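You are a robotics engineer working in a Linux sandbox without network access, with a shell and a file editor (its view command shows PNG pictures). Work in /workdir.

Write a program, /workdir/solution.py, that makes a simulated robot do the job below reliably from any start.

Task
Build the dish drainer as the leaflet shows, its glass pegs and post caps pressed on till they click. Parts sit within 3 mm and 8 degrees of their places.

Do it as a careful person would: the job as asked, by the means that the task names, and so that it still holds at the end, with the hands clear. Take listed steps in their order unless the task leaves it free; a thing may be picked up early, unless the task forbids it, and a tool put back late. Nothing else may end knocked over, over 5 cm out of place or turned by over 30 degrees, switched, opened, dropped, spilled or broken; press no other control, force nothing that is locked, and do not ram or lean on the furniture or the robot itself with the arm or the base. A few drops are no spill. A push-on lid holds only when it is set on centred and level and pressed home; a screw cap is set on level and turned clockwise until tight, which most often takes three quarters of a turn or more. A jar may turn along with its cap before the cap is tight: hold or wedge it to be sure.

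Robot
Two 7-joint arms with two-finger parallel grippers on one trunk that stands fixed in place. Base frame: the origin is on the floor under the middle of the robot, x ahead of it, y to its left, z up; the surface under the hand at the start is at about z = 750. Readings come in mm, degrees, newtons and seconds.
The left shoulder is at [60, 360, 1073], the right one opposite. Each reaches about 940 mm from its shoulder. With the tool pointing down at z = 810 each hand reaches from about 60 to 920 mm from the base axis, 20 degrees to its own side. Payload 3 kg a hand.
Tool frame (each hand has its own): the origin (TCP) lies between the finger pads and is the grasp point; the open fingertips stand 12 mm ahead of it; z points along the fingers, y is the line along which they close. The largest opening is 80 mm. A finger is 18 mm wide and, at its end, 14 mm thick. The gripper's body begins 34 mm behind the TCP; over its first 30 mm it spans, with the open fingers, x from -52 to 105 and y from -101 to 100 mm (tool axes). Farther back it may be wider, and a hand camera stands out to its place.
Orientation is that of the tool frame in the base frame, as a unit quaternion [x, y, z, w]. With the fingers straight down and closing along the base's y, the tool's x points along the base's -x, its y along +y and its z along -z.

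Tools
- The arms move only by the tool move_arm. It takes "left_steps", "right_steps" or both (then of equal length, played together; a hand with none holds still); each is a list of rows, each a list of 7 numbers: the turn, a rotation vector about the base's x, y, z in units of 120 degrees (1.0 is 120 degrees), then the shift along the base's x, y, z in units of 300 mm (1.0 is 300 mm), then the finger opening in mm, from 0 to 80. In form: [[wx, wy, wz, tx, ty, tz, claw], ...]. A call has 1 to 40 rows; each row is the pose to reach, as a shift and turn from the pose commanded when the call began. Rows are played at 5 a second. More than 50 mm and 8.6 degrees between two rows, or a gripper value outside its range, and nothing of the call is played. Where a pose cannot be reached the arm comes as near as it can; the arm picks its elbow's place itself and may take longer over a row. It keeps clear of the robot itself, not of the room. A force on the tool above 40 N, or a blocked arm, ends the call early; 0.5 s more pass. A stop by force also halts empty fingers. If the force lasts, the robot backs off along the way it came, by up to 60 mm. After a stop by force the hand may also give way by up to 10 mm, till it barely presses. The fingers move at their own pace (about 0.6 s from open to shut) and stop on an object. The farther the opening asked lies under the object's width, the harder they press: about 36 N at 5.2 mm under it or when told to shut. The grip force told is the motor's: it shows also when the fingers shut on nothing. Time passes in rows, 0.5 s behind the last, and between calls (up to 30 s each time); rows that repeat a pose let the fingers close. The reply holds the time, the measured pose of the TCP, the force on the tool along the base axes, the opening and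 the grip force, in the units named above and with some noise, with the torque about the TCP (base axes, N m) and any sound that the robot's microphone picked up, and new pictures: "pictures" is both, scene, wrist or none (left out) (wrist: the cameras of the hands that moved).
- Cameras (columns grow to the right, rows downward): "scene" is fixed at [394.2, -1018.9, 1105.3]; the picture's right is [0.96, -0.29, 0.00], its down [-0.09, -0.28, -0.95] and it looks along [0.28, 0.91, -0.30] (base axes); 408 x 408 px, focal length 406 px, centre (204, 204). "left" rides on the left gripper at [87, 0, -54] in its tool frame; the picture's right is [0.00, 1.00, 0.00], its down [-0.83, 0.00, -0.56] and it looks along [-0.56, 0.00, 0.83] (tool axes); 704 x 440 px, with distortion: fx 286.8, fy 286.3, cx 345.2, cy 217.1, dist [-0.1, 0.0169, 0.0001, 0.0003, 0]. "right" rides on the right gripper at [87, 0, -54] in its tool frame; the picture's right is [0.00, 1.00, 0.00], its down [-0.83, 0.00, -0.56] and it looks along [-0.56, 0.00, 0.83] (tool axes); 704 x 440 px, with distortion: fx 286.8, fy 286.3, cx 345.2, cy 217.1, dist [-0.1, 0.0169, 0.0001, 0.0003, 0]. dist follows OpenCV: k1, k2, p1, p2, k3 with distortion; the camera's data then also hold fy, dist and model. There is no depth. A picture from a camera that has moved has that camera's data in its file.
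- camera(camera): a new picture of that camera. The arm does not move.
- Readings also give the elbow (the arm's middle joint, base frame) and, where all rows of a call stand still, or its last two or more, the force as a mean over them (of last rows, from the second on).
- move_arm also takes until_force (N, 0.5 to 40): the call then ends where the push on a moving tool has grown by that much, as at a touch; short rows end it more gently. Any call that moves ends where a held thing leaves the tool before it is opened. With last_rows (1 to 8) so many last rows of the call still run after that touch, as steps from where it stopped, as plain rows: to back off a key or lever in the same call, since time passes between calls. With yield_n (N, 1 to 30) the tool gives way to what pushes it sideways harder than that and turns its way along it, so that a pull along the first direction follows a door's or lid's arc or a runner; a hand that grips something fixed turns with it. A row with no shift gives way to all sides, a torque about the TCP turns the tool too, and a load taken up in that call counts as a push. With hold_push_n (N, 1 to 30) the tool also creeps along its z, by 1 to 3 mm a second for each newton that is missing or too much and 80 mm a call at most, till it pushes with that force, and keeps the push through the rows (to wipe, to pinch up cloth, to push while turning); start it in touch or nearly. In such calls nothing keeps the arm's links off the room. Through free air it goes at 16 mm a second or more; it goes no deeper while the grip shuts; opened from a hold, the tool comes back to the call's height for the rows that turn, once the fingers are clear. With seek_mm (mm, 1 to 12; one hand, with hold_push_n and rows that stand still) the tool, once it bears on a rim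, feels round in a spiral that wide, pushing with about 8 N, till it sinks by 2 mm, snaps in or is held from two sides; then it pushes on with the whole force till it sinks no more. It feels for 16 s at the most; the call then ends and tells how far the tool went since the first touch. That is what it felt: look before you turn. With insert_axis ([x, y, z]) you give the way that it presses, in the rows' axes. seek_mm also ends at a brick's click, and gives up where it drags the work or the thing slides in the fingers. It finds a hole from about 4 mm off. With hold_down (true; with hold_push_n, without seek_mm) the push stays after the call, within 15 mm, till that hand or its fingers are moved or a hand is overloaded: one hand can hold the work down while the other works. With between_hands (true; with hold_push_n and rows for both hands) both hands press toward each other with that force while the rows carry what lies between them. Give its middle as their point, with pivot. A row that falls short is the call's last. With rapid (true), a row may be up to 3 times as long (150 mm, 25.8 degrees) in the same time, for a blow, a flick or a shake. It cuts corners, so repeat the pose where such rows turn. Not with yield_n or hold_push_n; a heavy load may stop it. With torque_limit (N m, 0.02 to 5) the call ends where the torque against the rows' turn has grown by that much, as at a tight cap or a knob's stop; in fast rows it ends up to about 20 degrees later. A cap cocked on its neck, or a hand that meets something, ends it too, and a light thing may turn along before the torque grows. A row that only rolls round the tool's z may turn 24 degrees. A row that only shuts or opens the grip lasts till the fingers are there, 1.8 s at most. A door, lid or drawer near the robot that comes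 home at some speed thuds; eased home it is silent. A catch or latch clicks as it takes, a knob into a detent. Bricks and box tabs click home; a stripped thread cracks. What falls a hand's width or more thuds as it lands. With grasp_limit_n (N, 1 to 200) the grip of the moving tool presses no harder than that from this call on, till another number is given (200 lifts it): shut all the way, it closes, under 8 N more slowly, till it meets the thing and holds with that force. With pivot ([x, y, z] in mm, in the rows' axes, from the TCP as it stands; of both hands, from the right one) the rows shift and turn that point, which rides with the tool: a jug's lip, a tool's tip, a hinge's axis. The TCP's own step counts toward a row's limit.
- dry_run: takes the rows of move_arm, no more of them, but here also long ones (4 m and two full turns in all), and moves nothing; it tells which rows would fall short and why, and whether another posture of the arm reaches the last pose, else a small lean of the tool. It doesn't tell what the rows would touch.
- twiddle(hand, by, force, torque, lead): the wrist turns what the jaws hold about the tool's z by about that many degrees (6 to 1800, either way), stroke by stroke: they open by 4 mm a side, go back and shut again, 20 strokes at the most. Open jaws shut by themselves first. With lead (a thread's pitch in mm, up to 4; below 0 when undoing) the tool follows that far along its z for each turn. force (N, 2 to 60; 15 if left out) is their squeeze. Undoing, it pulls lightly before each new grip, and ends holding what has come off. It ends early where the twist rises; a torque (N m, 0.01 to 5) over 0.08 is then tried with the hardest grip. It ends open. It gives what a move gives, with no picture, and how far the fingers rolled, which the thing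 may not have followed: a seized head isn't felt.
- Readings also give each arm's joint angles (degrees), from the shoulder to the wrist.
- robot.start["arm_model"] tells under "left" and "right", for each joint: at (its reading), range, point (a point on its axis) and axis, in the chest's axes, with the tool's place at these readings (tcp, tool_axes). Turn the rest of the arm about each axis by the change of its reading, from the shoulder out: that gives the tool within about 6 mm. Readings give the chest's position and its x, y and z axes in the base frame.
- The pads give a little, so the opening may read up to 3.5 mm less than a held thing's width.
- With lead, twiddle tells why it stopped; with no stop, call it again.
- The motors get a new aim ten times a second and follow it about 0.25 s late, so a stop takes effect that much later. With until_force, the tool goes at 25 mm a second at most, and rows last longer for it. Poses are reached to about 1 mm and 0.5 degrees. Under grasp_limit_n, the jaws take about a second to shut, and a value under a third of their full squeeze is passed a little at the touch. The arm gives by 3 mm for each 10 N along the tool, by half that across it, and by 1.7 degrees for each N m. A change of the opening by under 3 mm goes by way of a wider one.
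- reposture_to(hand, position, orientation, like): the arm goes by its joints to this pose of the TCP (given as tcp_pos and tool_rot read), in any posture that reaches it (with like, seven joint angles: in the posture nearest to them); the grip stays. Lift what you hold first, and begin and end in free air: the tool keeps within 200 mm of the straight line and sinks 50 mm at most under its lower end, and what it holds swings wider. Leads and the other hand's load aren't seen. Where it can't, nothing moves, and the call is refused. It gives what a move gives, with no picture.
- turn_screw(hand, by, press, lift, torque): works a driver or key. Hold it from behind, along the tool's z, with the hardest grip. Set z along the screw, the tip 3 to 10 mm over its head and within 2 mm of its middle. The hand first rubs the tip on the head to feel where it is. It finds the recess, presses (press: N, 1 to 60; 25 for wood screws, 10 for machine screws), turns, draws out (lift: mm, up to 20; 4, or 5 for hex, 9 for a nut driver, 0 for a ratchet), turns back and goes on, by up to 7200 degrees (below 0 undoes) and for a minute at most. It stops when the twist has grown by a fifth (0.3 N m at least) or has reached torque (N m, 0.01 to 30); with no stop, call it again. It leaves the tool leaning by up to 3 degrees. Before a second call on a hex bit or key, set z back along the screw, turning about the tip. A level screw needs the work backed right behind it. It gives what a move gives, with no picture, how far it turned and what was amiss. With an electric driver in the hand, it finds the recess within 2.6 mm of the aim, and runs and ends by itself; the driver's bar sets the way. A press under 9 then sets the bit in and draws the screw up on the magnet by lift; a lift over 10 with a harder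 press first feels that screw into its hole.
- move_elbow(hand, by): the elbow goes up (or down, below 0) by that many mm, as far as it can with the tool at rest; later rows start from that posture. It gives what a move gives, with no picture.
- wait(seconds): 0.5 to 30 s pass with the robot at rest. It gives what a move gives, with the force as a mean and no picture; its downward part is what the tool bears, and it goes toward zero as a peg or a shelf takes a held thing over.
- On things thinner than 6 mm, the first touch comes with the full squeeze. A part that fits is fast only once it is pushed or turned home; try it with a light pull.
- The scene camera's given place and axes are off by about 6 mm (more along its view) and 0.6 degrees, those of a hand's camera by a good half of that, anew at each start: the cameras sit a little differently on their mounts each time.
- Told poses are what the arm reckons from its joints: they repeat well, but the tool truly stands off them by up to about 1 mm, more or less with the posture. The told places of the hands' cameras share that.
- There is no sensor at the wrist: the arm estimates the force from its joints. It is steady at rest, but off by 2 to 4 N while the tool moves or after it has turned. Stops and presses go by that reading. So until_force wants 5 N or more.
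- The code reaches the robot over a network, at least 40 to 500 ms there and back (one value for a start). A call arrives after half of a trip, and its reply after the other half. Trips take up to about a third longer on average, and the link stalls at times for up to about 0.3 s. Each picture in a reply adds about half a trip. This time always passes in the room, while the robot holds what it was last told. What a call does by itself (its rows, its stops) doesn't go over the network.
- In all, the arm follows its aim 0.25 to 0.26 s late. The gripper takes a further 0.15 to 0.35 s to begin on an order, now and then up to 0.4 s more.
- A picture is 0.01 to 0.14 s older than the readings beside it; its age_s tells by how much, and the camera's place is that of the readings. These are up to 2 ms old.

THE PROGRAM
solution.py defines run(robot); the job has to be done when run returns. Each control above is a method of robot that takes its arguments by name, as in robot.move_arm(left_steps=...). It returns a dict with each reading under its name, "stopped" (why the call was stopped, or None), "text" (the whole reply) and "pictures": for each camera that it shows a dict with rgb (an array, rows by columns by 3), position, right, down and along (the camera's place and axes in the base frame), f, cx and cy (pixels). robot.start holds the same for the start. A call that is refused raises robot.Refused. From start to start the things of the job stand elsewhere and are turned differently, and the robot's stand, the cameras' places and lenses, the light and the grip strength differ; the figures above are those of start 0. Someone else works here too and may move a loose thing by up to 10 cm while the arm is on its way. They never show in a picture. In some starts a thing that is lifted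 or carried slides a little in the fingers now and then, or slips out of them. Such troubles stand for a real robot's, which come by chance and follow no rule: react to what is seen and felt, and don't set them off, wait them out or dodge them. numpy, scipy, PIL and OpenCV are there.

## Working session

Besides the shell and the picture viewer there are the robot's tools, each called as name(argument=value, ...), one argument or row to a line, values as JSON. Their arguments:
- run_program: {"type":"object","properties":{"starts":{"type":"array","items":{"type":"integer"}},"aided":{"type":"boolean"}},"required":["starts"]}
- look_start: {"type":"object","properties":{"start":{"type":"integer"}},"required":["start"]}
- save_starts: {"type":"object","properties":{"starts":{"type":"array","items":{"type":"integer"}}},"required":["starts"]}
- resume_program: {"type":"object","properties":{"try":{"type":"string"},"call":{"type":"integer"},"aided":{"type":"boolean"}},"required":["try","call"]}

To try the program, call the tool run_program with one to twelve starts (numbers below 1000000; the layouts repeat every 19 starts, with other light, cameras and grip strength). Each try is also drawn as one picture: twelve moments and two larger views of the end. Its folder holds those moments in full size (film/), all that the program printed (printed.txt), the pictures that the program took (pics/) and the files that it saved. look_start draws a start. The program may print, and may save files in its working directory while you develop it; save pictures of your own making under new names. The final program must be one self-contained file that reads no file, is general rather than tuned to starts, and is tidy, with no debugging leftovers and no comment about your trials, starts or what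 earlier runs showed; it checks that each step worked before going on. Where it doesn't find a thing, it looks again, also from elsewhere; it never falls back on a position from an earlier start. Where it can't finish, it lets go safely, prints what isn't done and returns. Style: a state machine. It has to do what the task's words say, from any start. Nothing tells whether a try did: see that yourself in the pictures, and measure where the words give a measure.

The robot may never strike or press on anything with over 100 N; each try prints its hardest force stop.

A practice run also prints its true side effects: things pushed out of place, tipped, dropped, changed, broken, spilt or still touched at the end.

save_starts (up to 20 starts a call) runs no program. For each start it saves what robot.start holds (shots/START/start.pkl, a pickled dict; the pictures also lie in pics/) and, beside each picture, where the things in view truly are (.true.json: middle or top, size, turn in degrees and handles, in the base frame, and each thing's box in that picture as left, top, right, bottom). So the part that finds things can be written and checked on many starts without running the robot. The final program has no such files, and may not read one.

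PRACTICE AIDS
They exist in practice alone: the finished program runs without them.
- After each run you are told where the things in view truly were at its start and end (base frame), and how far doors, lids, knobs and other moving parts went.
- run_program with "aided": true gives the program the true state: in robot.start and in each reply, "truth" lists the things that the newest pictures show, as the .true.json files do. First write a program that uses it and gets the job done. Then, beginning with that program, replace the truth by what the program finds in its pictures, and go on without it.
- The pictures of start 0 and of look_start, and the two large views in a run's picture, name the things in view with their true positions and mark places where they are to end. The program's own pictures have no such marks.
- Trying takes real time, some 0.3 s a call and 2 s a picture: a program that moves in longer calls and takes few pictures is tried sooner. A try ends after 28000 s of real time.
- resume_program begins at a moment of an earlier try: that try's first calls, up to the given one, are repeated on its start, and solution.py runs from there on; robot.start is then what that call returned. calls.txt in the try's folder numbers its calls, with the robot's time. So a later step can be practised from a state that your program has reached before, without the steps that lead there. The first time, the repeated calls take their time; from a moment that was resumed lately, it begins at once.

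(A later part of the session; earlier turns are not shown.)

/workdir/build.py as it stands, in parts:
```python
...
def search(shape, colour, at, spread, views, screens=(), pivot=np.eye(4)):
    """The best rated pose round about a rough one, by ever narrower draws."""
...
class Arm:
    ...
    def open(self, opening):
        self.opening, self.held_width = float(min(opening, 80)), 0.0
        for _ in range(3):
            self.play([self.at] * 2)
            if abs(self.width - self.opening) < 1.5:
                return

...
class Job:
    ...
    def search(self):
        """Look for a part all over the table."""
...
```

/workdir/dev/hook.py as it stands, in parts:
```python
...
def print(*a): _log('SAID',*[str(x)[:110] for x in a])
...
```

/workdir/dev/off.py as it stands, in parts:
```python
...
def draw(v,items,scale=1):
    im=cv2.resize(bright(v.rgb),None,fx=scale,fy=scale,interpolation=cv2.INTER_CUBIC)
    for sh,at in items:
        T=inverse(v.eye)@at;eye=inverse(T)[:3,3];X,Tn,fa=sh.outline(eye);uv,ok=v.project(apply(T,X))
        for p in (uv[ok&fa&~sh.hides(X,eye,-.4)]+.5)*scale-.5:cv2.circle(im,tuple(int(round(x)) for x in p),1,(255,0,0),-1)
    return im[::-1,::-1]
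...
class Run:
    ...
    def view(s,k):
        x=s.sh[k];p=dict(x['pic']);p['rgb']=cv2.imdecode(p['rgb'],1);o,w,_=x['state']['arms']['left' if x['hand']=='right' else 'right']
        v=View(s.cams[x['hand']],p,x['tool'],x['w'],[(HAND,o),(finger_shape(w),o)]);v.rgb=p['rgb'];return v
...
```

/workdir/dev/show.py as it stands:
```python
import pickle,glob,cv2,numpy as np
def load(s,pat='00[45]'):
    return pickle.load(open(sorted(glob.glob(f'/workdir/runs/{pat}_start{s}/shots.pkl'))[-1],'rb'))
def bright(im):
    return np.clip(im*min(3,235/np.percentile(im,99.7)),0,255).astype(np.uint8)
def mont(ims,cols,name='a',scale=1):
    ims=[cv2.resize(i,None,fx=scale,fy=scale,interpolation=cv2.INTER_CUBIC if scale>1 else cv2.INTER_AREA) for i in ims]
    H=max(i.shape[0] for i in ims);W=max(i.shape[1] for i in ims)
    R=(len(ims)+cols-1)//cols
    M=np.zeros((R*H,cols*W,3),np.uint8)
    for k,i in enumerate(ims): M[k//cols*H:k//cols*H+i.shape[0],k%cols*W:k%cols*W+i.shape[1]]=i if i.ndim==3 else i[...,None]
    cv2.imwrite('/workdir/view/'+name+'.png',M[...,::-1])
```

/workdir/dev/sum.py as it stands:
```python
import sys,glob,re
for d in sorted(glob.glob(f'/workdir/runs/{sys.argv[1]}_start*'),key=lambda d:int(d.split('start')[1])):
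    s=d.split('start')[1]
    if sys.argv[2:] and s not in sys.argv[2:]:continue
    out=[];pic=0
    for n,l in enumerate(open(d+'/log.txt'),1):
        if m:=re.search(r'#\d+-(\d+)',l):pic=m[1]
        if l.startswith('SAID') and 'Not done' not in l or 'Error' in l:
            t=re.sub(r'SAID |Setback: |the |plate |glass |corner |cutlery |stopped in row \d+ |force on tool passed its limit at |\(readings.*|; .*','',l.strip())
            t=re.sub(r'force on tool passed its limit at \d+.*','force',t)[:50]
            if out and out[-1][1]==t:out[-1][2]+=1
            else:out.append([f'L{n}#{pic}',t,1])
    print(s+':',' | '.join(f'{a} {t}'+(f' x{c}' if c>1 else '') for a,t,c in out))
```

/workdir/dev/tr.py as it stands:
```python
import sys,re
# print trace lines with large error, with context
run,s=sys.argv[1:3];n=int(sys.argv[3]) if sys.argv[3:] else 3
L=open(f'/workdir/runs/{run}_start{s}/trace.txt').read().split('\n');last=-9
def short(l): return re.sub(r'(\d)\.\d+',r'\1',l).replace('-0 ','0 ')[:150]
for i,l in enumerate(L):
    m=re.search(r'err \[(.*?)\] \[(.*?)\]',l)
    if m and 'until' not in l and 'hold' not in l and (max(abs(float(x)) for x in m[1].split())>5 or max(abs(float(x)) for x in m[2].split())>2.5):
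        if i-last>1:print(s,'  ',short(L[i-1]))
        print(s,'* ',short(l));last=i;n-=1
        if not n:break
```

run_program(
  starts=[0,2,3,4,7,10,11,13,15,18],
)

```text
start 0: the program ran to its end; ended at 337 s after 165 calls; force stops 0; side effects: none; picture: runs/014_start0/film.png
truly, at the start (base frame, mm): drainer base middle [669.0, -49.0, 766.0], turned 179.0 degrees; plate hoop middle [527.0, 197.0, 795.0], turned 0.0 degrees; plate hoop middle [572.0, 197.0, 795.0], turned 0.0 degrees; plate hoop middle [617.0, 197.0, 795.0], turned 0.0 degrees; plate hoop middle [662.0, 197.0, 795.0], turned 0.0 degrees; plate hoop middle [707.0, 197.0, 795.0], turned 0.0 degrees; cutlery cup middle [797.0, 248.0, 802.0], turned -2.0 degrees; corner post middle [525.0, 303.0, 817.0], turned 90.0 degrees; corner post middle [577.0, 303.0, 817.0], turned 90.0 degrees; corner post middle [629.0, 303.0, 817.0], turned 90.0 degrees; corner post middle [681.0, 303.0, 817.0], turned 90.0 degrees; long rail middle [654.0, -223.0, 761.0], turned 164.0 degrees; short rail middle [585.0, -381.0, 772.0], turned -91.0 degrees; long rail middle [646.0, -323.0, 772.0], turned -1.0 degrees; short rail middle [569.0, -520.0, 756.0], turned 122.0 degrees; glass peg middle [733.0, 303.0, 798.0], turned 90.0 degrees
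truly, at the end (base frame, mm): drainer base middle [669.0, -49.0, 766.0], turned 179.0 degrees; plate hoop middle [697.0, -48.0, 797.0], turned -1.0 degrees; plate hoop middle [664.0, -49.0, 797.0], turned -1.0 degrees; plate hoop middle [730.0, -48.0, 797.0], turned 0.0 degrees; plate hoop middle [738.0, 112.0, 798.0], turned -5.0 degrees; plate hoop middle [631.0, -48.0, 797.0], turned 0.0 degrees; cutlery cup middle [797.0, 248.0, 802.0], turned -2.0 degrees; corner post middle [525.0, 303.0, 817.0], turned 90.0 degrees; corner post middle [577.0, 303.0, 817.0], turned 90.0 degrees; corner post middle [629.0, 303.0, 817.0], turned 90.0 degrees; corner post middle [681.0, 303.0, 817.0], turned 90.0 degrees; long rail middle [654.0, -223.0, 761.0], turned 164.0 degrees; short rail middle [585.0, -381.0, 772.0], turned -91.0 degrees; long rail middle [646.0, -323.0, 772.0], turned -1.0 degrees; short rail middle [569.0, -520.0, 756.0], turned 122.0 degrees; glass peg middle [733.0, 303.0, 798.0], turned 90.0 degrees
cpu 65 pics 46 fitted 4 setbacks 2

start 2: the program ran to its end; ended at 1009 s after 555 calls; force stops 0; side effects: none; picture: runs/014_start2/film.png
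truly, at the start (base frame, mm): drainer base middle [661.0, -20.0, 766.0], turned 14.0 degrees; plate hoop middle [542.0, 240.0, 795.0], turned -2.0 degrees; plate hoop middle [587.0, 239.0, 795.0], turned -2.0 degrees; plate hoop middle [632.0, 237.0, 795.0], turned -2.0 degrees; plate hoop middle [677.0, 236.0, 795.0], turned -2.0 degrees; plate hoop middle [722.0, 234.0, 795.0], turned -2.0 degrees; cutlery cup middle [590.0, 438.0, 794.0], turned 158.0 degrees; corner post middle [543.0, 346.0, 817.0], turned 88.0 degrees; corner post middle [595.0, 345.0, 817.0], turned 88.0 degrees; corner post middle [647.0, 343.0, 817.0], turned 88.0 degrees; corner post middle [699.0, 341.0, 817.0], turned 88.0 degrees; long rail middle [655.0, -211.0, 772.0], turned 0.0 degrees; short rail middle [595.0, -321.0, 772.0], turned -90.0 degrees; long rail middle [655.0, -263.0, 772.0], turned 0.0 degrees; short rail middle [536.0, -444.0, 761.0], turned 132.0 degrees; glass peg middle [751.0, 339.0, 798.0], turned 88.0 degrees
truly, at the end (base frame, mm): drainer base middle [661.0, -20.0, 766.0], turned 14.0 degrees; plate hoop middle [698.0, -11.0, 797.0], turned 14.0 degrees; plate hoop middle [570.0, -42.0, 797.0], turned -166.0 degrees; plate hoop middle [602.0, -35.0, 797.0], turned -166.0 degrees; plate hoop middle [666.0, -19.0, 797.0], turned -166.0 degrees; plate hoop middle [634.0, -28.0, 797.0], turned -166.0 degrees; cutlery cup middle [742.0, 25.0, 804.0], turned 114.0 degrees; corner post middle [516.0, 23.0, 819.0], turned -139.0 degrees; corner post middle [772.0, 85.0, 819.0], turned 26.0 degrees; corner post middle [550.0, -125.0, 819.0], turned -122.0 degrees; corner post middle [807.0, -63.0, 819.0], turned -48.0 degrees; long rail middle [678.0, -94.0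, 851.0], turned 13.0 degrees; short rail middle [533.0, -52.0, 863.0], turned 13.0 degrees; long rail middle [644.0, 53.0, 851.0], turned 14.0 degrees; short rail middle [789.0, 12.0, 863.0], turned 14.0 degrees; glass peg middle [741.0, -42.0, 800.0], turned 71.0 degrees
cpu 99 pics 103 fitted 20 setbacks 1

start 3: the program ran to its end; ended at 1029 s after 512 calls; force stops 0; side effects: none; picture: runs/014_start3/film.png
truly, at the start (base frame, mm): drainer base middle [692.0, 0.0, 766.0], turned -170.0 degrees; plate hoop middle [546.0, 234.0, 795.0], turned 3.0 degrees; plate hoop middle [591.0, 237.0, 795.0], turned 3.0 degrees; plate hoop middle [636.0, 240.0, 795.0], turned 3.0 degrees; plate hoop middle [681.0, 243.0, 795.0], turned 3.0 degrees; plate hoop middle [726.0, 245.0, 795.0], turned 3.0 degrees; cutlery cup middle [643.0, 458.0, 794.0], turned -90.0 degrees; corner post middle [538.0, 340.0, 817.0], turned 93.0 degrees; corner post middle [589.0, 343.0, 817.0], turned 93.0 degrees; corner post middle [641.0, 346.0, 817.0], turned 93.0 degrees; corner post middle [693.0, 350.0, 817.0], turned 93.0 degrees; long rail middle [655.0, -211.0, 772.0], turned 0.0 degrees; short rail middle [546.0, -428.0, 756.0], turned -102.0 degrees; long rail middle [655.0, -263.0, 772.0], turned 0.0 degrees; short rail middle [580.0, -310.0, 772.0], turned 92.0 degrees; glass peg middle [745.0, 353.0, 798.0], turned 93.0 degrees
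truly, at the end (base frame, mm): drainer base middle [691.0, 0.0, 766.0], turned -170.0 degrees; plate hoop middle [751.0, 10.0, 797.0], turned 10.0 degrees; plate hoop middle [719.0, 5.0, 797.0], turned 10.0 degrees; plate hoop middle [686.0, -1.0, 797.0], turned -170.0 degrees; plate hoop middle [654.0, -7.0, 797.0], turned -170.0 degrees; plate hoop middle [784.0, 16.0, 797.0], turned -170.0 degrees; cutlery cup middle [610.0, -41.0, 804.0], turned -158.0 degrees; corner post middle [574.0, -98.0, 820.0], turned -20.0 degrees; corner post middle [548.0, 51.0, 819.0], turned 9.0 degrees; corner post middle [808.0, 98.0, 819.0], turned -169.0 degrees; corner post middle [835.0, -52.0, 819.0], turned -163.0 degrees; long rail middle [704.0, -76.0, 851.0], turned 10.0 degrees; short rail middle [821.0, 24.0, 863.0], turned 11.0 degrees; long rail middle [677.0, 75.0, 851.0], turned -170.0 degrees; short rail middle [561.0, -24.0, 863.0], turned -170.0 degrees; glass peg middle [580.0, 21.0, 800.0], turned -80.0 degrees
cpu 96 pics 100 fitted 20 setbacks 0

start 4: the program ran to its end; ended at 1042 s after 505 calls; force stops 0; side effects: none; picture: runs/014_start4/film.png
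truly, at the start (base frame, mm): drainer base middle [561.0, -29.0, 766.0], turned 169.0 degrees; plate hoop middle [452.0, 215.0, 795.0], turned 1.0 degrees; plate hoop middle [497.0, 216.0, 795.0], turned 1.0 degrees; plate hoop middle [542.0, 217.0, 795.0], turned 1.0 degrees; plate hoop middle [587.0, 218.0, 795.0], turned 1.0 degrees; plate hoop middle [632.0, 219.0, 795.0], turned 1.0 degrees; cutlery cup middle [434.0, 450.0, 794.0], turned 174.0 degrees; corner post middle [447.0, 321.0, 817.0], turned 91.0 degrees; corner post middle [499.0, 322.0, 817.0], turned 91.0 degrees; corner post middle [551.0, 323.0, 817.0], turned 91.0 degrees; corner post middle [603.0, 325.0, 817.0], turned 91.0 degrees; long rail middle [541.0, -202.0, 772.0], turned -3.0 degrees; short rail middle [497.0, -473.0, 756.0], turned -133.0 degrees; long rail middle [538.0, -254.0, 772.0], turned -3.0 degrees; short rail middle [473.0, -363.0, 772.0], turned -93.0 degrees; glass peg middle [655.0, 326.0, 798.0], turned 91.0 degrees
truly, at the end (base frame, mm): drainer base middle [561.0, -29.0, 766.0], turned 169.0 degrees; plate hoop middle [524.0, -22.0, 797.0], turned 169.0 degrees; plate hoop middle [556.0, -29.0, 797.0], turned -11.0 degrees; plate hoop middle [653.0, -47.0, 797.0], turned -11.0 degrees; plate hoop middle [620.0, -42.0, 797.0], turned -11.0 degrees; plate hoop middle [588.0, -35.0, 797.0], turned 169.0 degrees; cutlery cup middle [470.0, -38.0, 804.0], turned -69.0 degrees; corner post middle [676.0, -130.0, 819.0], turned 169.0 degrees; corner post middle [705.0, 20.0, 820.0], turned 109.0 degrees; corner post middle [416.0, -79.0, 819.0], turned 33.0 degrees; corner post middle [446.0, 70.0, 820.0], turned -42.0 degrees; long rail middle [545.0, -104.0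, 851.0], turned -11.0 degrees; short rail middle [431.0, -4.0, 863.0], turned -11.0 degrees; long rail middle [576.0, 46.0, 851.0], turned -11.0 degrees; short rail middle [691.0, -55.0, 863.0], turned -11.0 degrees; glass peg middle [465.0, 30.0, 800.0], turned 109.0 degrees
cpu 93 pics 104 fitted 20 setbacks 1

start 7: the program ran to its end; ended at 1057 s after 581 calls; force stops 0; side effects: none; picture: runs/014_start7/film.png
truly, at the start (base frame, mm): drainer base middle [630.0, 97.0, 766.0], turned -90.0 degrees; plate hoop middle [488.0, 348.0, 795.0], turned -3.0 degrees; plate hoop middle [533.0, 346.0, 795.0], turned -3.0 degrees; plate hoop middle [578.0, 343.0, 795.0], turned -3.0 degrees; plate hoop middle [623.0, 341.0, 795.0], turned -3.0 degrees; plate hoop middle [667.0, 338.0, 795.0], turned -3.0 degrees; cutlery cup middle [782.0, 215.0, 794.0], turned -23.0 degrees; corner post middle [491.0, 454.0, 817.0], turned 87.0 degrees; corner post middle [543.0, 451.0, 817.0], turned 87.0 degrees; corner post middle [595.0, 448.0, 817.0], turned 87.0 degrees; corner post middle [647.0, 446.0, 817.0], turned 87.0 degrees; long rail middle [668.0, -98.0, 772.0], turned 180.0 degrees; short rail middle [557.0, -222.0, 772.0], turned -90.0 degrees; long rail middle [617.0, -163.0, 772.0], turned 0.0 degrees; short rail middle [534.0, -336.0, 756.0], turned 101.0 degrees; glass peg middle [699.0, 443.0, 798.0], turned 87.0 degrees
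truly, at the end (base frame, mm): drainer base middle [630.0, 97.0, 766.0], turned -90.0 degrees; plate hoop middle [630.0, 158.0, 797.0], turned -90.0 degrees; plate hoop middle [630.0, 59.0, 797.0], turned -90.0 degrees; plate hoop middle [631.0, 125.0, 797.0], turned -90.0 degrees; plate hoop middle [630.0, 92.0, 797.0], turned -90.0 degrees; plate hoop middle [630.0, 191.0, 797.0], turned -90.0 degrees; cutlery cup middle [656.0, 9.0, 804.0], turned -155.0 degrees; corner post middle [705.0, -35.0, 819.0], turned 99.0 degrees; corner post middle [706.0, 229.0, 819.0], turned 53.0 degrees; corner post middle [553.0, 229.0, 819.0], turned -33.0 degrees; corner post middle [553.0, -35.0, 819.0], turned 134.0 degrees; long rail middle [509.0, 118.0, 756.0], turned -91.0 degrees; short rail middle [557.0, -222.0, 772.0], turned -90.0 degrees; long rail middle [554.0, 97.0, 851.0], turned 90.0 degrees; short rail middle [534.0, -336.0, 756.0], turned 101.0 degrees; glass peg middle [590.0, 25.0, 800.0], turned -46.0 degrees
cpu 114 pics 151 fitted 13 setbacks 20

start 10: the program ran to its end; ended at 983 s after 504 calls; force stops 0; side effects: none; picture: runs/014_start10/film.png
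truly, at the start (base frame, mm): drainer base middle [643.0, -80.0, 766.0], turned 177.0 degrees; plate hoop middle [478.0, 209.0, 795.0], turned -2.0 degrees; plate hoop middle [523.0, 207.0, 795.0], turned -2.0 degrees; plate hoop middle [568.0, 205.0, 795.0], turned -2.0 degrees; plate hoop middle [613.0, 203.0, 795.0], turned -2.0 degrees; plate hoop middle [658.0, 201.0, 795.0], turned -2.0 degrees; cutlery cup middle [668.0, 73.0, 794.0], turned 15.0 degrees; corner post middle [480.0, 315.0, 817.0], turned 88.0 degrees; corner post middle [532.0, 313.0, 817.0], turned 88.0 degrees; corner post middle [584.0, 311.0, 817.0], turned 88.0 degrees; corner post middle [636.0, 308.0, 817.0], turned 88.0 degrees; long rail middle [561.0, -230.0, 761.0], turned -3.0 degrees; short rail middle [542.0, -370.0, 772.0], turned -93.0 degrees; long rail middle [605.0, -315.0, 772.0], turned -3.0 degrees; short rail middle [622.0, -415.0, 770.0], turned 89.0 degrees; glass peg middle [688.0, 306.0, 798.0], turned 88.0 degrees
truly, at the end (base frame, mm): drainer base middle [643.0, -80.0, 766.0], turned 177.0 degrees; plate hoop middle [737.0, -86.0, 797.0], turned -3.0 degrees; plate hoop middle [704.0, -84.0, 797.0], turned -4.0 degrees; plate hoop middle [638.0, -79.0, 797.0], turned -4.0 degrees; plate hoop middle [671.0, -82.0, 797.0], turned -4.0 degrees; plate hoop middle [605.0, -78.0, 797.0], turned 177.0 degrees; cutlery cup middle [553.0, -101.0, 804.0], turned 1.0 degrees; corner post middle [515.0, 4.0, 819.0], turned -34.0 degrees; corner post middle [770.0, -164.0, 819.0], turned -19.0 degrees; corner post middle [506.0, -148.0, 819.0], turned 0.0 degrees; corner post middle [779.0, -12.0, 819.0], turned 173.0 degrees; long rail middle [638.0, -156.0, 851.0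], turned -3.0 degrees; short rail middle [775.0, -88.0, 863.0], turned -4.0 degrees; long rail middle [647.0, -4.0, 851.0], turned -3.0 degrees; short rail middle [511.0, -72.0, 863.0], turned 176.0 degrees; glass peg middle [539.0, -34.0, 800.0], turned -49.0 degrees
cpu 89 pics 98 fitted 20 setbacks 0

start 11: the program ran to its end; ended at 999 s after 517 calls; force stops 0; side effects: none; picture: runs/014_start11/film.png
truly, at the start (base frame, mm): drainer base middle [683.0, 147.0, 766.0], turned -89.0 degrees; plate hoop middle [535.0, 388.0, 795.0], turned 1.0 degrees; plate hoop middle [580.0, 388.0, 795.0], turned 1.0 degrees; plate hoop middle [625.0, 389.0, 795.0], turned 1.0 degrees; plate hoop middle [670.0, 390.0, 795.0], turned 1.0 degrees; plate hoop middle [715.0, 390.0, 795.0], turned 1.0 degrees; cutlery cup middle [868.0, 360.0, 794.0], turned 19.0 degrees; corner post middle [532.0, 494.0, 817.0], turned 91.0 degrees; corner post middle [584.0, 495.0, 817.0], turned 91.0 degrees; corner post middle [635.0, 495.0, 817.0], turned 91.0 degrees; corner post middle [687.0, 496.0, 817.0], turned 91.0 degrees; long rail middle [655.0, -61.0, 772.0], turned 0.0 degrees; short rail middle [559.0, -313.0, 756.0], turned -76.0 degrees; long rail middle [655.0, -113.0, 772.0], turned 0.0 degrees; short rail middle [561.0, -178.0, 772.0], turned 111.0 degrees; glass peg middle [739.0, 496.0, 798.0], turned 91.0 degrees
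truly, at the end (base frame, mm): drainer base middle [683.0, 147.0, 766.0], turned -89.0 degrees; plate hoop middle [682.0, 175.0, 797.0], turned -88.0 degrees; plate hoop middle [683.0, 142.0, 797.0], turned -88.0 degrees; plate hoop middle [684.0, 109.0, 797.0], turned -88.0 degrees; plate hoop middle [680.0, 241.0, 797.0], turned -89.0 degrees; plate hoop middle [681.0, 207.0, 797.0], turned -88.0 degrees; cutlery cup middle [711.0, 59.0, 804.0], turned -115.0 degrees; corner post middle [532.0, 494.0, 817.0], turned 91.0 degrees; corner post middle [584.0, 495.0, 817.0], turned 91.0 degrees; corner post middle [635.0, 495.0, 817.0], turned 91.0 degrees; corner post middle [688.0, 496.0, 817.0], turned 97.0 degrees; long rail middle [620.0, -413.0, 756.0], turned 0.0 degrees; short rail middle [559.0, -313.0, 756.0], turned -76.0 degrees; long rail middle [655.0, -113.0, 772.0], turned 0.0 degrees; short rail middle [561.0, -178.0, 772.0], turned 111.0 degrees; glass peg middle [645.0, 40.0, 800.0], turned -74.0 degrees
cpu 98 pics 87 fitted 8 setbacks 20

start 13: the program ran to its end; ended at 941 s after 502 calls; force stops 0; side effects: none; picture: runs/014_start13/film.png
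truly, at the start (base frame, mm): drainer base middle [649.0, -4.0, 766.0], turned -91.0 degrees; plate hoop middle [506.0, 231.0, 795.0], turned 5.0 degrees; plate hoop middle [551.0, 235.0, 795.0], turned 5.0 degrees; plate hoop middle [596.0, 238.0, 795.0], turned 5.0 degrees; plate hoop middle [641.0, 242.0, 795.0], turned 5.0 degrees; plate hoop middle [686.0, 246.0, 795.0], turned 5.0 degrees; cutlery cup middle [477.0, 88.0, 794.0], turned 27.0 degrees; corner post middle [496.0, 337.0, 817.0], turned 95.0 degrees; corner post middle [548.0, 341.0, 817.0], turned 95.0 degrees; corner post middle [600.0, 345.0, 817.0], turned 95.0 degrees; corner post middle [651.0, 349.0, 817.0], turned 95.0 degrees; long rail middle [553.0, -198.0, 772.0], turned -3.0 degrees; short rail middle [526.0, -317.0, 772.0], turned -93.0 degrees; long rail middle [590.0, -262.0, 772.0], turned -3.0 degrees; short rail middle [493.0, -421.0, 761.0], turned 62.0 degrees; glass peg middle [703.0, 353.0, 798.0], turned 95.0 degrees
truly, at the end (base frame, mm): drainer base middle [648.0, -4.0, 766.0], turned -91.0 degrees; plate hoop middle [647.0, -42.0, 797.0], turned 89.0 degrees; plate hoop middle [650.0, 24.0, 797.0], turned -92.0 degrees; plate hoop middle [651.0, 90.0, 797.0], turned -91.0 degrees; plate hoop middle [649.0, -10.0, 797.0], turned 89.0 degrees; plate hoop middle [650.0, 57.0, 797.0], turned -91.0 degrees; cutlery cup middle [672.0, -94.0, 804.0], turned -6.0 degrees; corner post middle [569.0, -135.0, 819.0], turned 6.0 degrees; corner post middle [576.0, 130.0, 819.0], turned 134.0 degrees; corner post middle [727.0, 126.0, 819.0], turned 103.0 degrees; corner post middle [721.0, -138.0, 819.0], turned 172.0 degrees; long rail middle [725.0, -5.0, 851.0], turned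 89.0 degrees; short rail middle [645.0, -137.0, 863.0], turned -91.0 degrees; long rail middle [572.0, -2.0, 851.0], turned 89.0 degrees; short rail middle [652.0, 128.0, 863.0], turned -91.0 degrees; glass peg middle [606.0, -109.0, 800.0], turned -123.0 degrees
cpu 104 pics 98 fitted 20 setbacks 0

start 15: the program ran to its end; ended at 1172 s after 589 calls; force stops 0; side effects: none; picture: runs/014_start15/film.png
truly, at the start (base frame, mm): drainer base middle [676.0, -11.0, 766.0], turned -94.0 degrees; plate hoop middle [537.0, 256.0, 795.0], turned -5.0 degrees; plate hoop middle [582.0, 252.0, 795.0], turned -5.0 degrees; plate hoop middle [627.0, 249.0, 795.0], turned -5.0 degrees; plate hoop middle [672.0, 245.0, 795.0], turned -5.0 degrees; plate hoop middle [716.0, 242.0, 795.0], turned -5.0 degrees; cutlery cup middle [787.0, 269.0, 802.0], turned 90.0 degrees; corner post middle [544.0, 362.0, 817.0], turned 85.0 degrees; corner post middle [595.0, 358.0, 817.0], turned 85.0 degrees; corner post middle [647.0, 353.0, 817.0], turned 85.0 degrees; corner post middle [699.0, 349.0, 817.0], turned 85.0 degrees; long rail middle [586.0, -232.0, 772.0], turned 7.0 degrees; short rail middle [665.0, -389.0, 770.0], turned 66.0 degrees; long rail middle [640.0, -288.0, 772.0], turned 0.0 degrees; short rail middle [526.0, -475.0, 766.0], turned -3.0 degrees; glass peg middle [751.0, 345.0, 798.0], turned 85.0 degrees
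truly, at the end (base frame, mm): drainer base middle [676.0, -11.0, 766.0], turned -94.0 degrees; plate hoop middle [675.0, -16.0, 797.0], turned 86.0 degrees; plate hoop middle [673.0, -49.0, 797.0], turned 86.0 degrees; plate hoop middle [677.0, 17.0, 797.0], turned -94.0 degrees; plate hoop middle [683.0, 83.0, 797.0], turned -94.0 degrees; plate hoop middle [681.0, 50.0, 797.0], turned -94.0 degrees; cutlery cup middle [696.0, -101.0, 804.0], turned -36.0 degrees; corner post middle [609.0, 126.0, 819.0], turned -36.0 degrees; corner post middle [590.0, -137.0, 819.0], turned 132.0 degrees; corner post middle [761.0, 115.0, 819.0], turned 26.0 degrees; corner post middle [742.0, -148.0, 819.0], turned -169.0 degrees; long rail middle [599.0, -7.0, 851.0], turned 86.0 degrees; short rail middle [685.0, 121.0, 863.0], turned -94.0 degrees; long rail middle [751.0, -16.0, 851.0], turned 86.0 degrees; short rail middle [666.0, -142.0, 863.0], turned -94.0 degrees; glass peg middle [629.0, -114.0, 800.0], turned 131.0 degrees
cpu 108 pics 120 fitted 20 setbacks 4

start 18: the program ran to its end; ended at 995 s after 530 calls; force stops 0; side effects: none; picture: runs/014_start18/film.png
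truly, at the start (base frame, mm): drainer base middle [627.0, 143.0, 766.0], turned -90.0 degrees; plate hoop middle [479.0, 382.0, 795.0], turned -1.0 degrees; plate hoop middle [524.0, 381.0, 795.0], turned -1.0 degrees; plate hoop middle [569.0, 381.0, 795.0], turned -1.0 degrees; plate hoop middle [614.0, 380.0, 795.0], turned -1.0 degrees; plate hoop middle [659.0, 380.0, 795.0], turned -1.0 degrees; cutlery cup middle [471.0, 140.0, 794.0], turned 143.0 degrees; corner post middle [478.0, 488.0, 817.0], turned 89.0 degrees; corner post middle [530.0, 487.0, 817.0], turned 89.0 degrees; corner post middle [582.0, 487.0, 817.0], turned 89.0 degrees; corner post middle [634.0, 486.0, 817.0], turned 89.0 degrees; long rail middle [598.0, -57.0, 772.0], turned -4.0 degrees; short rail middle [531.0, -163.0, 772.0], turned -94.0 degrees; long rail middle [595.0, -109.0, 772.0], turned -4.0 degrees; short rail middle [590.0, -314.0, 764.0], turned -170.0 degrees; glass peg middle [686.0, 486.0, 798.0], turned 89.0 degrees
truly, at the end (base frame, mm): drainer base middle [627.0, 143.0, 766.0], turned -90.0 degrees; plate hoop middle [627.0, 105.0, 797.0], turned -90.0 degrees; plate hoop middle [627.0, 138.0, 797.0], turned -90.0 degrees; plate hoop middle [627.0, 237.0, 797.0], turned -90.0 degrees; plate hoop middle [627.0, 172.0, 797.0], turned -90.0 degrees; plate hoop middle [627.0, 205.0, 797.0], turned -90.0 degrees; cutlery cup middle [652.0, 56.0, 804.0], turned -176.0 degrees; corner post middle [702.0, 12.0, 819.0], turned -72.0 degrees; corner post middle [551.0, 275.0, 819.0], turned 149.0 degrees; corner post middle [571.0, 583.0, 760.0], turned -5.0 degrees; corner post middle [702.0, 276.0, 819.0], turned 158.0 degrees; long rail middle [566.0, -420.0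, 756.0], turned -180.0 degrees; short rail middle [531.0, -163.0, 772.0], turned -94.0 degrees; long rail middle [595.0, -109.0, 772.0], turned -4.0 degrees; short rail middle [590.0, -314.0, 764.0], turned -170.0 degrees; glass peg middle [587.0, 37.0, 800.0], turned 136.0 degrees
cpu 108 pics 132 fitted 11 setbacks 20
```

```bash
cd /workdir; python dev/sum.py 014
```

```text
0: L5#9 hoop slipped out of fingers | L27#29 no hoop is at hand | L28#29 A hoop was not found.
2: L69#59 one end of long rail missed its post
3: 
4: L104#91 no post cap is at hand
7: L72#62 long rail: fingers shut to 0.0 mm | L73#62 a long rail is not where it was seen | L81#74 no long rail is at hand x6 | L93#120 right arm fell short | L94#120 no long rail is at hand | L96#126 right arm fell short | L97#126 no long rail is at hand | L99#132 right arm fell short | L100#132 no long rail is at hand | L102#138 right arm fell short | L103#138 no long rail is at hand | L105#144 right arm fell short | L106#144 no long rail is at hand | L108#150 right arm fell short | L109#150 no long rail is at hand
10: 
11: L31#32 hoop stopped 16 mm above its seat | L58#50 post stopped 21 mm above its seat x5 | L73#60 post stopped 20 mm above its seat | L76#62 post stopped 21 mm above its seat x5 | L91#72 post stopped 22 mm above its seat | L94#74 post stopped 21 mm above its seat | L97#76 post stopped 22 mm above its seat x2 | L103#80 post stopped 21 mm above its seat x2 | L109#84 post stopped 20 mm above its seat | L112#86 post stopped 21 mm above its seat
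13: 
15: L84#76 drainer is not where it was x4
18: L68#57 post slipped out of fingers | L72#63 post: fingers shut to 0.0 mm x3 | L77#67 a post is not where it was seen | L80#71 no post is at hand x3 | L86#101 right arm fell short | L87#101 no post is at hand | L89#107 right arm fell short | L90#107 no post is at hand | L92#113 right arm fell short | L93#113 no post is at hand | L95#119 right arm fell short | L96#119 no post is at hand | L98#125 right arm fell short | L99#125 no post is at hand | L101#131 right arm fell short | L102#131 no post is at hand
```

```bash
cd /workdir && cp -r src dev/src_014; grep -h -E '^press' runs/014_start{2,3,15}/log.txt | cut -c1-150; grep -c pop runs/014*/log.txt | tr '\n' ' '; cd dev; cat > t.py <<'E'
from off import *
ims=[]
for n in (2,15):
    R=Run(f'014_start{n}');ims.append(draw(R.view(len(R.sh)-1),[],.8))
R=Run('014_start0');ims.append(draw(R.view(10),[],.8))
R=Run('014_start7');ims.append(draw(R.view(71),[],.8))
mont(ims,2)
E
python t.py
```

```text
press  t298 0s (14 [0.7 -0.4 -4.7] -0.60 snap)
press  t336 0s (14 [0.3 -0.1 -4.0] 0.60 snap)
press_top  t968 0s ([0.9 -0.1 -2.6])
press  t318 0s (14 [0.7 -0.5 -5.2] -1.20 snap)
press  t368 0s (14 [0.5 -0.3 -3.5] -1.00 snap)
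press  t406 0s (14 [0.8 -0.0 -4.9] -2.70 snap)
press  t450 0s (14 [0.0 -0.2 -4.0] -0.20 snap)
runs/014_start0/log.txt:0 runs/014_start10/log.txt:0 runs/014_start11/log.txt:0 runs/014_start13/log.txt:0 runs/014_start15/log.txt:0 runs/014_start18/log.txt:0 runs/014_start2/log.txt:0 runs/014_start3/log.txt:0 runs/014_start4/log.txt:0 runs/014_start7/log.txt:0 
```

View /workdir/view/a.png

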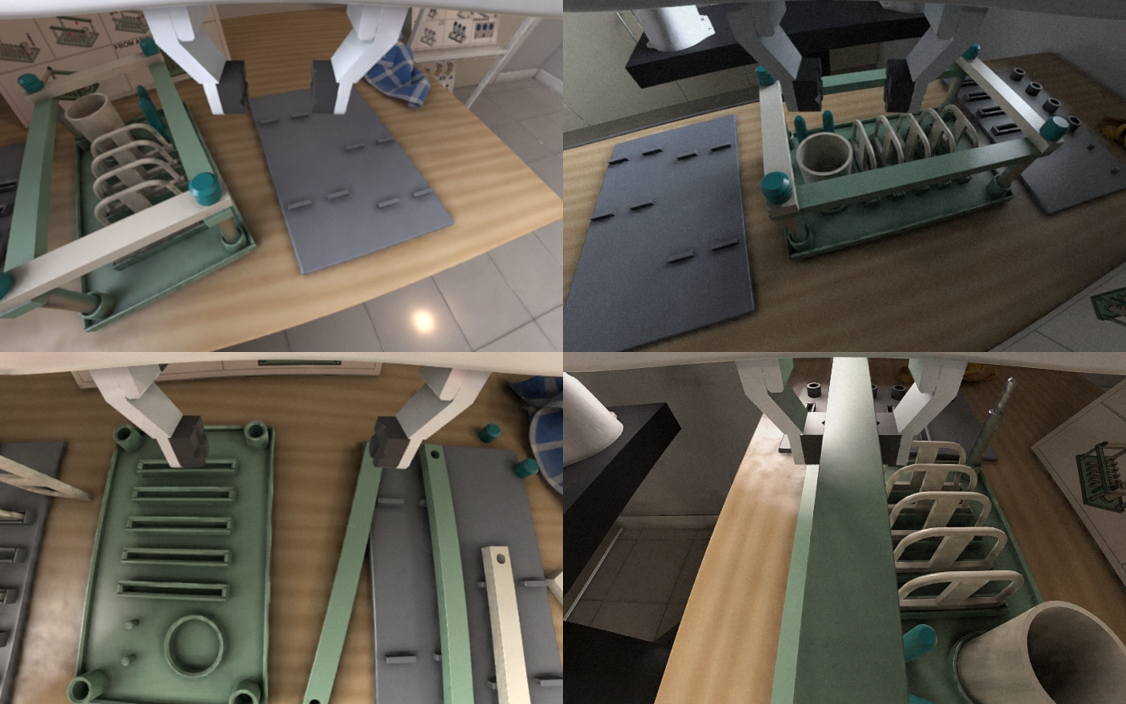

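```bash
cd /workdir/runs && sed -n '66,83p' 014_start7/log.txt | cut -c1-190; echo;  sed -n '2,7p' 014_start0/log.txt | cut -c1-190; grep -m1 -B2 ' recover ' 014_start0/trace.txt | cut -c1-100; echo; sed -n '65,82p' 014_start18/log.txt | cut -c1-190; python ../dev/tr.py 014 7 1
```

```text
inspect #57-58 t540 1s (0.82 [0.4 0.5 -0.3 0.0 0.0 -0.0])
align #59-59 t558 0s (0.87 [0.1 -0.1 0.0] 0.76 [2.4 8.8 1.5]) base (0.73) [-0.7 -0.1 0.1 -0.1]
insert  t565 0s (True [-0.9 -0.0 0.0 -0.1 0.2 0.0] )
verify #60-60 t571 0s (0.72 [-1.0 0.9 0.3 0.2 0.2 -0.0]) base (0.64) [-0.0 -0.4 -0.3 0.1]
choose  t571 0s  == long rail left 1.10 [455.0 75.0 756.0] -> [706.0 97.0 844.6] seat lean 0 0
inspect #61-62 t579 1s (0.74 [-1.8 -0.6 -0.8 0.0 -0.0 0.1])
SAID Setback: long rail: the fingers shut to 0.0 mm
SAID Setback: a long rail is not where it was seen
inspect #63-64 t595 1s (0.07 [4.1 -9.8 9.7 0.1 1.6 4.2])
look_round #65-68 t609 7s  (rail (509 118 756) 0 0.91) missing (0 0 0 0 0 0 0) base (0.60 0.57 0.69 0.72) [0.0 -0.4 0.1 -0.0]
choose  t609 0s  == long rail right 0.60 [617.1 -164.0 771.9] -> [553.5 97.2 844.7] seat lean 0 0
inspect #69-70 t630 1s (0.85 [1.0 0.3 -0.2 -0.0 0.1 0.1])
align #71-72 t665 1s (0.92 [0.0 0.5 -0.1] 0.92 [-9.0 0.8 -0.1] 0.97 [0.5 -0.4 -0.2] 0.95 [0.9 -0.7 -0.2]) base (0.67 0.68) [0.1 -0.4 0.2 0.0]
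insert #73-73 t676 0s (0.90 [0.0 0.0 -0.8] True [0.2 -1.2 0.2 0.1 0.1 -0.2] )
verify #74-74 t681 0s (0.64 [-0.0 0.4 -0.8 0.4 0.0 -0.2]) base (0.63) [-0.0 0.3 -0.3 0.1]
SAID Setback: no long rail is at hand
search #75-82 t717 6s  (rail (509 118 756) 0 0.87) missing (0 0 0 0 0 0 0) base (0.71 0.65 0.71 0.69) [0.2 0.0 -0.1 -0.1]
SAID Setback: no long rail is at hand

choose  t34 1s  == plate hoop right 3.58 [662.2 196.3 794.5] -> [762.5 -49.6 760.1] seat lean 15 15
inspect #8-9 t71 1s (0.70 [0.6 0.5 0.4 0.0 0.0 -0.1])
   ! right 84.10 None stopped in row 15 (right hand): the held thing left the tool; the commanded pose is now the measured one (763.00 -50.50 911.50) 0.00
SAID Setback: the plate hoop slipped out of the fingers
look_round #10-13 t100 8s  (hoop (738 112 798) 95 0.80) missing (0 0 0 0 0 0 0) base (0.89 0.92 0.91 0.89) [-0.2 0.3 0.1 -0.0]
choose  t100 1s  == plate hoop left 3.58 [707.1 196.4 794.5] -> [630.7 -48.5 760.2] seat lean 15 15
80.40 grasp r 5 [661.5 197.0 841.1] err [0.2 -0.2 -0.4] [0.0 0.2 0.0] F [2.3 0.0 -3.2] w 5.10 q (34 
84.10 carry r 17 [762.5 -49.4 845.9] err [0.2 -1.1 65.8] [0.1 0.1 0.1] F [0.6 -0.2 -0.5] w 0.00 q (1
84.90 recover l 1 [300.4 379.7 1049.1] err [-0.2 -0.0 1.0] [0.2 0.1 -0.1] F [-0.8 0.6 -0.9] w 80.00 

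choose  t567 0s  == corner post left 0.00 [582.9 486.5 817.5] -> [551.0 12.0 760.3] seat lean 0 0
inspect #56-57 t573 1s (0.75 [-0.7 0.1 0.0 0.0 0.0 -0.0])
   ! left 584.80 thud stopped in row 7 (left hand): the held thing left the tool; the commanded pose is now the measured one (580.20 473.80 1001.60) 0.00
SAID Setback: the corner post slipped out of the fingers
look_round #58-61 t601 4s  (post (851 247 813) 23 0.60) missing (0 0 0 0 0 0 0) base (0.72 0.61 0.65 0.66) [0.6 -0.8 -0.5 0.0]
choose  t601 1s  == corner post left 1.11 [851.3 247.0 812.7] -> [550.2 11.3 760.1] seat lean 23 0
inspect #62-63 t617 1s (0.61 [-11.4 -8.7 -26.3 -12.4 19.6 1.4])
SAID Setback: corner post: the fingers shut to 0.0 mm
inspect #64-65 t638 1s (0.67 [24.7 -5.1 -2.6 1.7 -26.9 -18.8])
SAID Setback: corner post: the fingers shut to 0.0 mm
inspect #66-67 t655 1s (0.56 [2.6 -13.4 -5.7 -9.6 -1.6 -12.7])
SAID Setback: corner post: the fingers shut to 0.0 mm
SAID Setback: a corner post is not where it was seen
inspect #68-69 t671 1s (0.49 [-3.1 -5.1 -6.2 -6.3 0.9 -27.5])
look_round #70-71 t679 3s  (post (906 366 805) 29 0.63) missing (0 0 0 0 0 0 0) base (0.76 0.72) [-1.0 0.6 0.0 -0.1]
SAID Setback: no corner post is at hand
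search #72-79 t719 6s  (post (676 75 778) 123 0.58) missing (0 0 0 0 0 0 0) base (0.67 0.65 0.65 0.69) [0.8 -0.1 -0.2 0.1]
SAID Setback: no corner post is at hand
7    884 search r 2 [719 -380 988] err [0 0 -0] [0 0 0] F [0 0 0] w 79 q (147 -52 -128 68 -33 99 16) {'pictures': 'wrist'} 
7 *  886 search r 6 [720 -120 987] err [0 -36 -0] [0 0 0] F [0 -1 1] w 79 q (164 -76 -92 51 -64 114 39)  ((right hand out of reach, approached as far as th
```

```bash
cd /workdir/runs && grep -v SAID 014_start11/log.txt | sed -n '54,63p' | cut -c1-190; echo;  sed -n '82,94p' 014_start15/log.txt | grep -v SAID| cut -c1-190; echo; sed -n '104,108p' 014_start4/log.txt | cut -c1-190;echo; sed -n '68,73p' 014_start2/log.txt | cut -c1-190; python - <<'E'
import re,glob
for f in sorted(glob.glob('014*/trace.txt')):
    m={'l':0,'r':0}
    for l in open(f):
        q=re.search(r'q \((.*?)\)',l);h=l.split()[2]
        if q and float(l.split()[0])<(800 if f[9:11] in('7/','18') else 9e9):q=list(map(int,q[1].split()));m[h]=max(m[h],abs(q[0]),abs(q[2]))
    print(f[9:11],*m.values(),end='; ')
E
```

```text
choose  t509 4s  == corner post left 1.38 [687.6 495.7 817.5] -> [761.8 16.6 760.2] seat lean 0 0
inspect #48-49 t521 1s (0.82 [0.1 0.5 -0.1 0.0 0.0 -27.9])
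align #50-50 t543 0s (0.55 [0.3 0.3 0.1] 0.47 [-10.8 4.5 -27.8]) base (0.56) [0.1 -0.4 -0.6 0.1]
insert  t554 0s (wiggle 21.48 True [-0.8 -0.2 21.4 0.1 -0.2 0.0] )
align #51-52 t567 1s (0.58 [0.3 0.2 0.0] 0.69 [0.7 3.2 1.8] 0.69 [0.2 0.3 0.0] 0.55 [4.6 0.5 -8.3]) base (0.61 0.63) [-0.2 0.1 -0.1 0.0]
insert  t577 0s (wiggle 21.31 True [-0.6 -0.3 21.3 0.0 0.2 -0.0] )
align #53-54 t590 1s (0.54 [0.2 0.2 0.1] 0.67 [0.8 3.0 1.2] 0.65 [-0.1 0.3 0.1] 0.65 [2.4 1.8 -1.4]) base (0.59 0.67) [0.1 0.0 -0.0 -0.0]
insert  t599 0s (wiggle 21.34 True [-0.4 -1.4 21.3 -0.4 0.2 -0.0] )
align #55-56 t612 1s (0.65 [0.1 -0.1 0.2] 0.68 [-0.9 3.4 3.0] 0.58 [-0.2 -0.1 0.1] 0.58 [0.3 2.5 0.1]) base (0.57 0.66) [-0.1 -0.1 0.1 0.1]
insert  t626 0s (wiggle 21.03 True [-0.1 -0.4 20.9 -0.1 -0.2 0.1] )

choose  t770 0s  == short rail right 1.81 [665.0 -389.0 769.9] -> [685.6 117.8 858.8] seat lean 3 0
inspect #75-76 t781 1s (0.87 [0.2 0.8 0.3 3.3 0.0 0.0])
align #89-90 t891 1s (0.93 [-0.1 0.4 -0.2] 0.89 [2.8 0.1 -0.7] 0.90 [0.0 0.2 0.1] 0.89 [-0.2 0.3 0.2]) base (0.59 0.47) [-2.9 -0.9 -0.8 -0.0]
insert #91-91 t899 0s (0.90 [0.0 0.0 -0.3] True [0.9 0.2 -0.1 0.2 -0.1 -0.1] )
verify #92-92 t904 0s (0.78 [0.1 0.5 -0.1 -0.1 0.0 -0.1]) base (0.50) [0.5 -0.5 -0.6 0.0]
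choose  t904 0s  == short rail right 0.41 [526.0 -475.4 765.5] -> [665.6 -142.9 857.3] seat lean 6 0
inspect #93-94 t913 1s (0.82 [0.2 0.2 -0.1 -1.5 0.0 -0.0])
align #95-96 t940 1s (0.91 [0.0 0.1 -0.1] 0.90 [-0.0 0.2 -0.2] 0.93 [-0.1 0.2 -0.1] 0.92 [-0.1 0.2 -0.2]) base (0.68 0.52) [-0.2 0.8 -0.5 -0.1]
insert #97-97 t949 0s (0.86 [0.0 0.0 0.1] True [0.8 0.6 -0.2 -0.2 0.0 -0.0] )
verify #98-98 t954 0s (0.81 [-0.2 0.7 0.2 -1.2 -0.0 -0.0]) base (0.59) [0.4 -0.3 0.2 0.2]

SAID Setback: no post cap is at hand
search #92-99 t988 5s  ( cap (618 -401 762) 0 0.70) missing (0 0 0 0 0 0 0) base (0.63 0.65 0.67 0.66) [0.6 0.2 0.3 -0.1]
choose  t988 1s  == post cap right 0.86 [617.9 -400.8 762.4] -> [705.2 20.3 869.8] seat lean 0 0
inspect #100-101 t1002 2s (0.77 [0.6 2.7 1.3 30.6 -9.5 26.7])
align #102-102 t1025 0s (0.93 [-0.8 -0.5 -0.0] 0.77 [-5.6 5.0 -20.7]) base (0.72) [-0.6 -0.8 -0.6 0.2]

align #58-59 t585 1s (0.81 [0.0 0.4 0.1] 0.92 [8.8 1.3 0.6] 0.82 [-0.2 -0.2 -0.1] 0.84 [-0.4 -0.6 0.0]) base (0.61 0.72) [1.1 -0.1 -0.0 -0.0]
SAID Setback: one end of the long rail missed its post
insert #60-60 t591 0s (0.74 [0.0 0.0 -1.6])
align #61-62 t604 1s (0.88 [-0.0 0.4 -0.0] 0.91 [7.3 1.7 0.4] 0.86 [0.0 0.1 -0.0] 0.87 [-0.2 -0.2 0.1]) base (0.63 0.70) [0.0 0.2 -0.1 -0.0]
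insert #63-63 t611 0s (0.78 [0.0 0.0 -0.6] True [0.9 0.1 0.6 0.4 -0.1 -0.3] )
verify #64-64 t616 0s (0.61 [0.0 0.4 0.4 -0.8 -0.1 -0.2]) base (0.50) [0.1 -0.0 -0.1 -0.1]
0/ 30 42; 10 50 48; 11 64 41; 13 69 61; 15 48 54; 18 39 61; 2/ 58 49; 3/ 49 40; 4/ 60 53; 7/ 42 49; 
```

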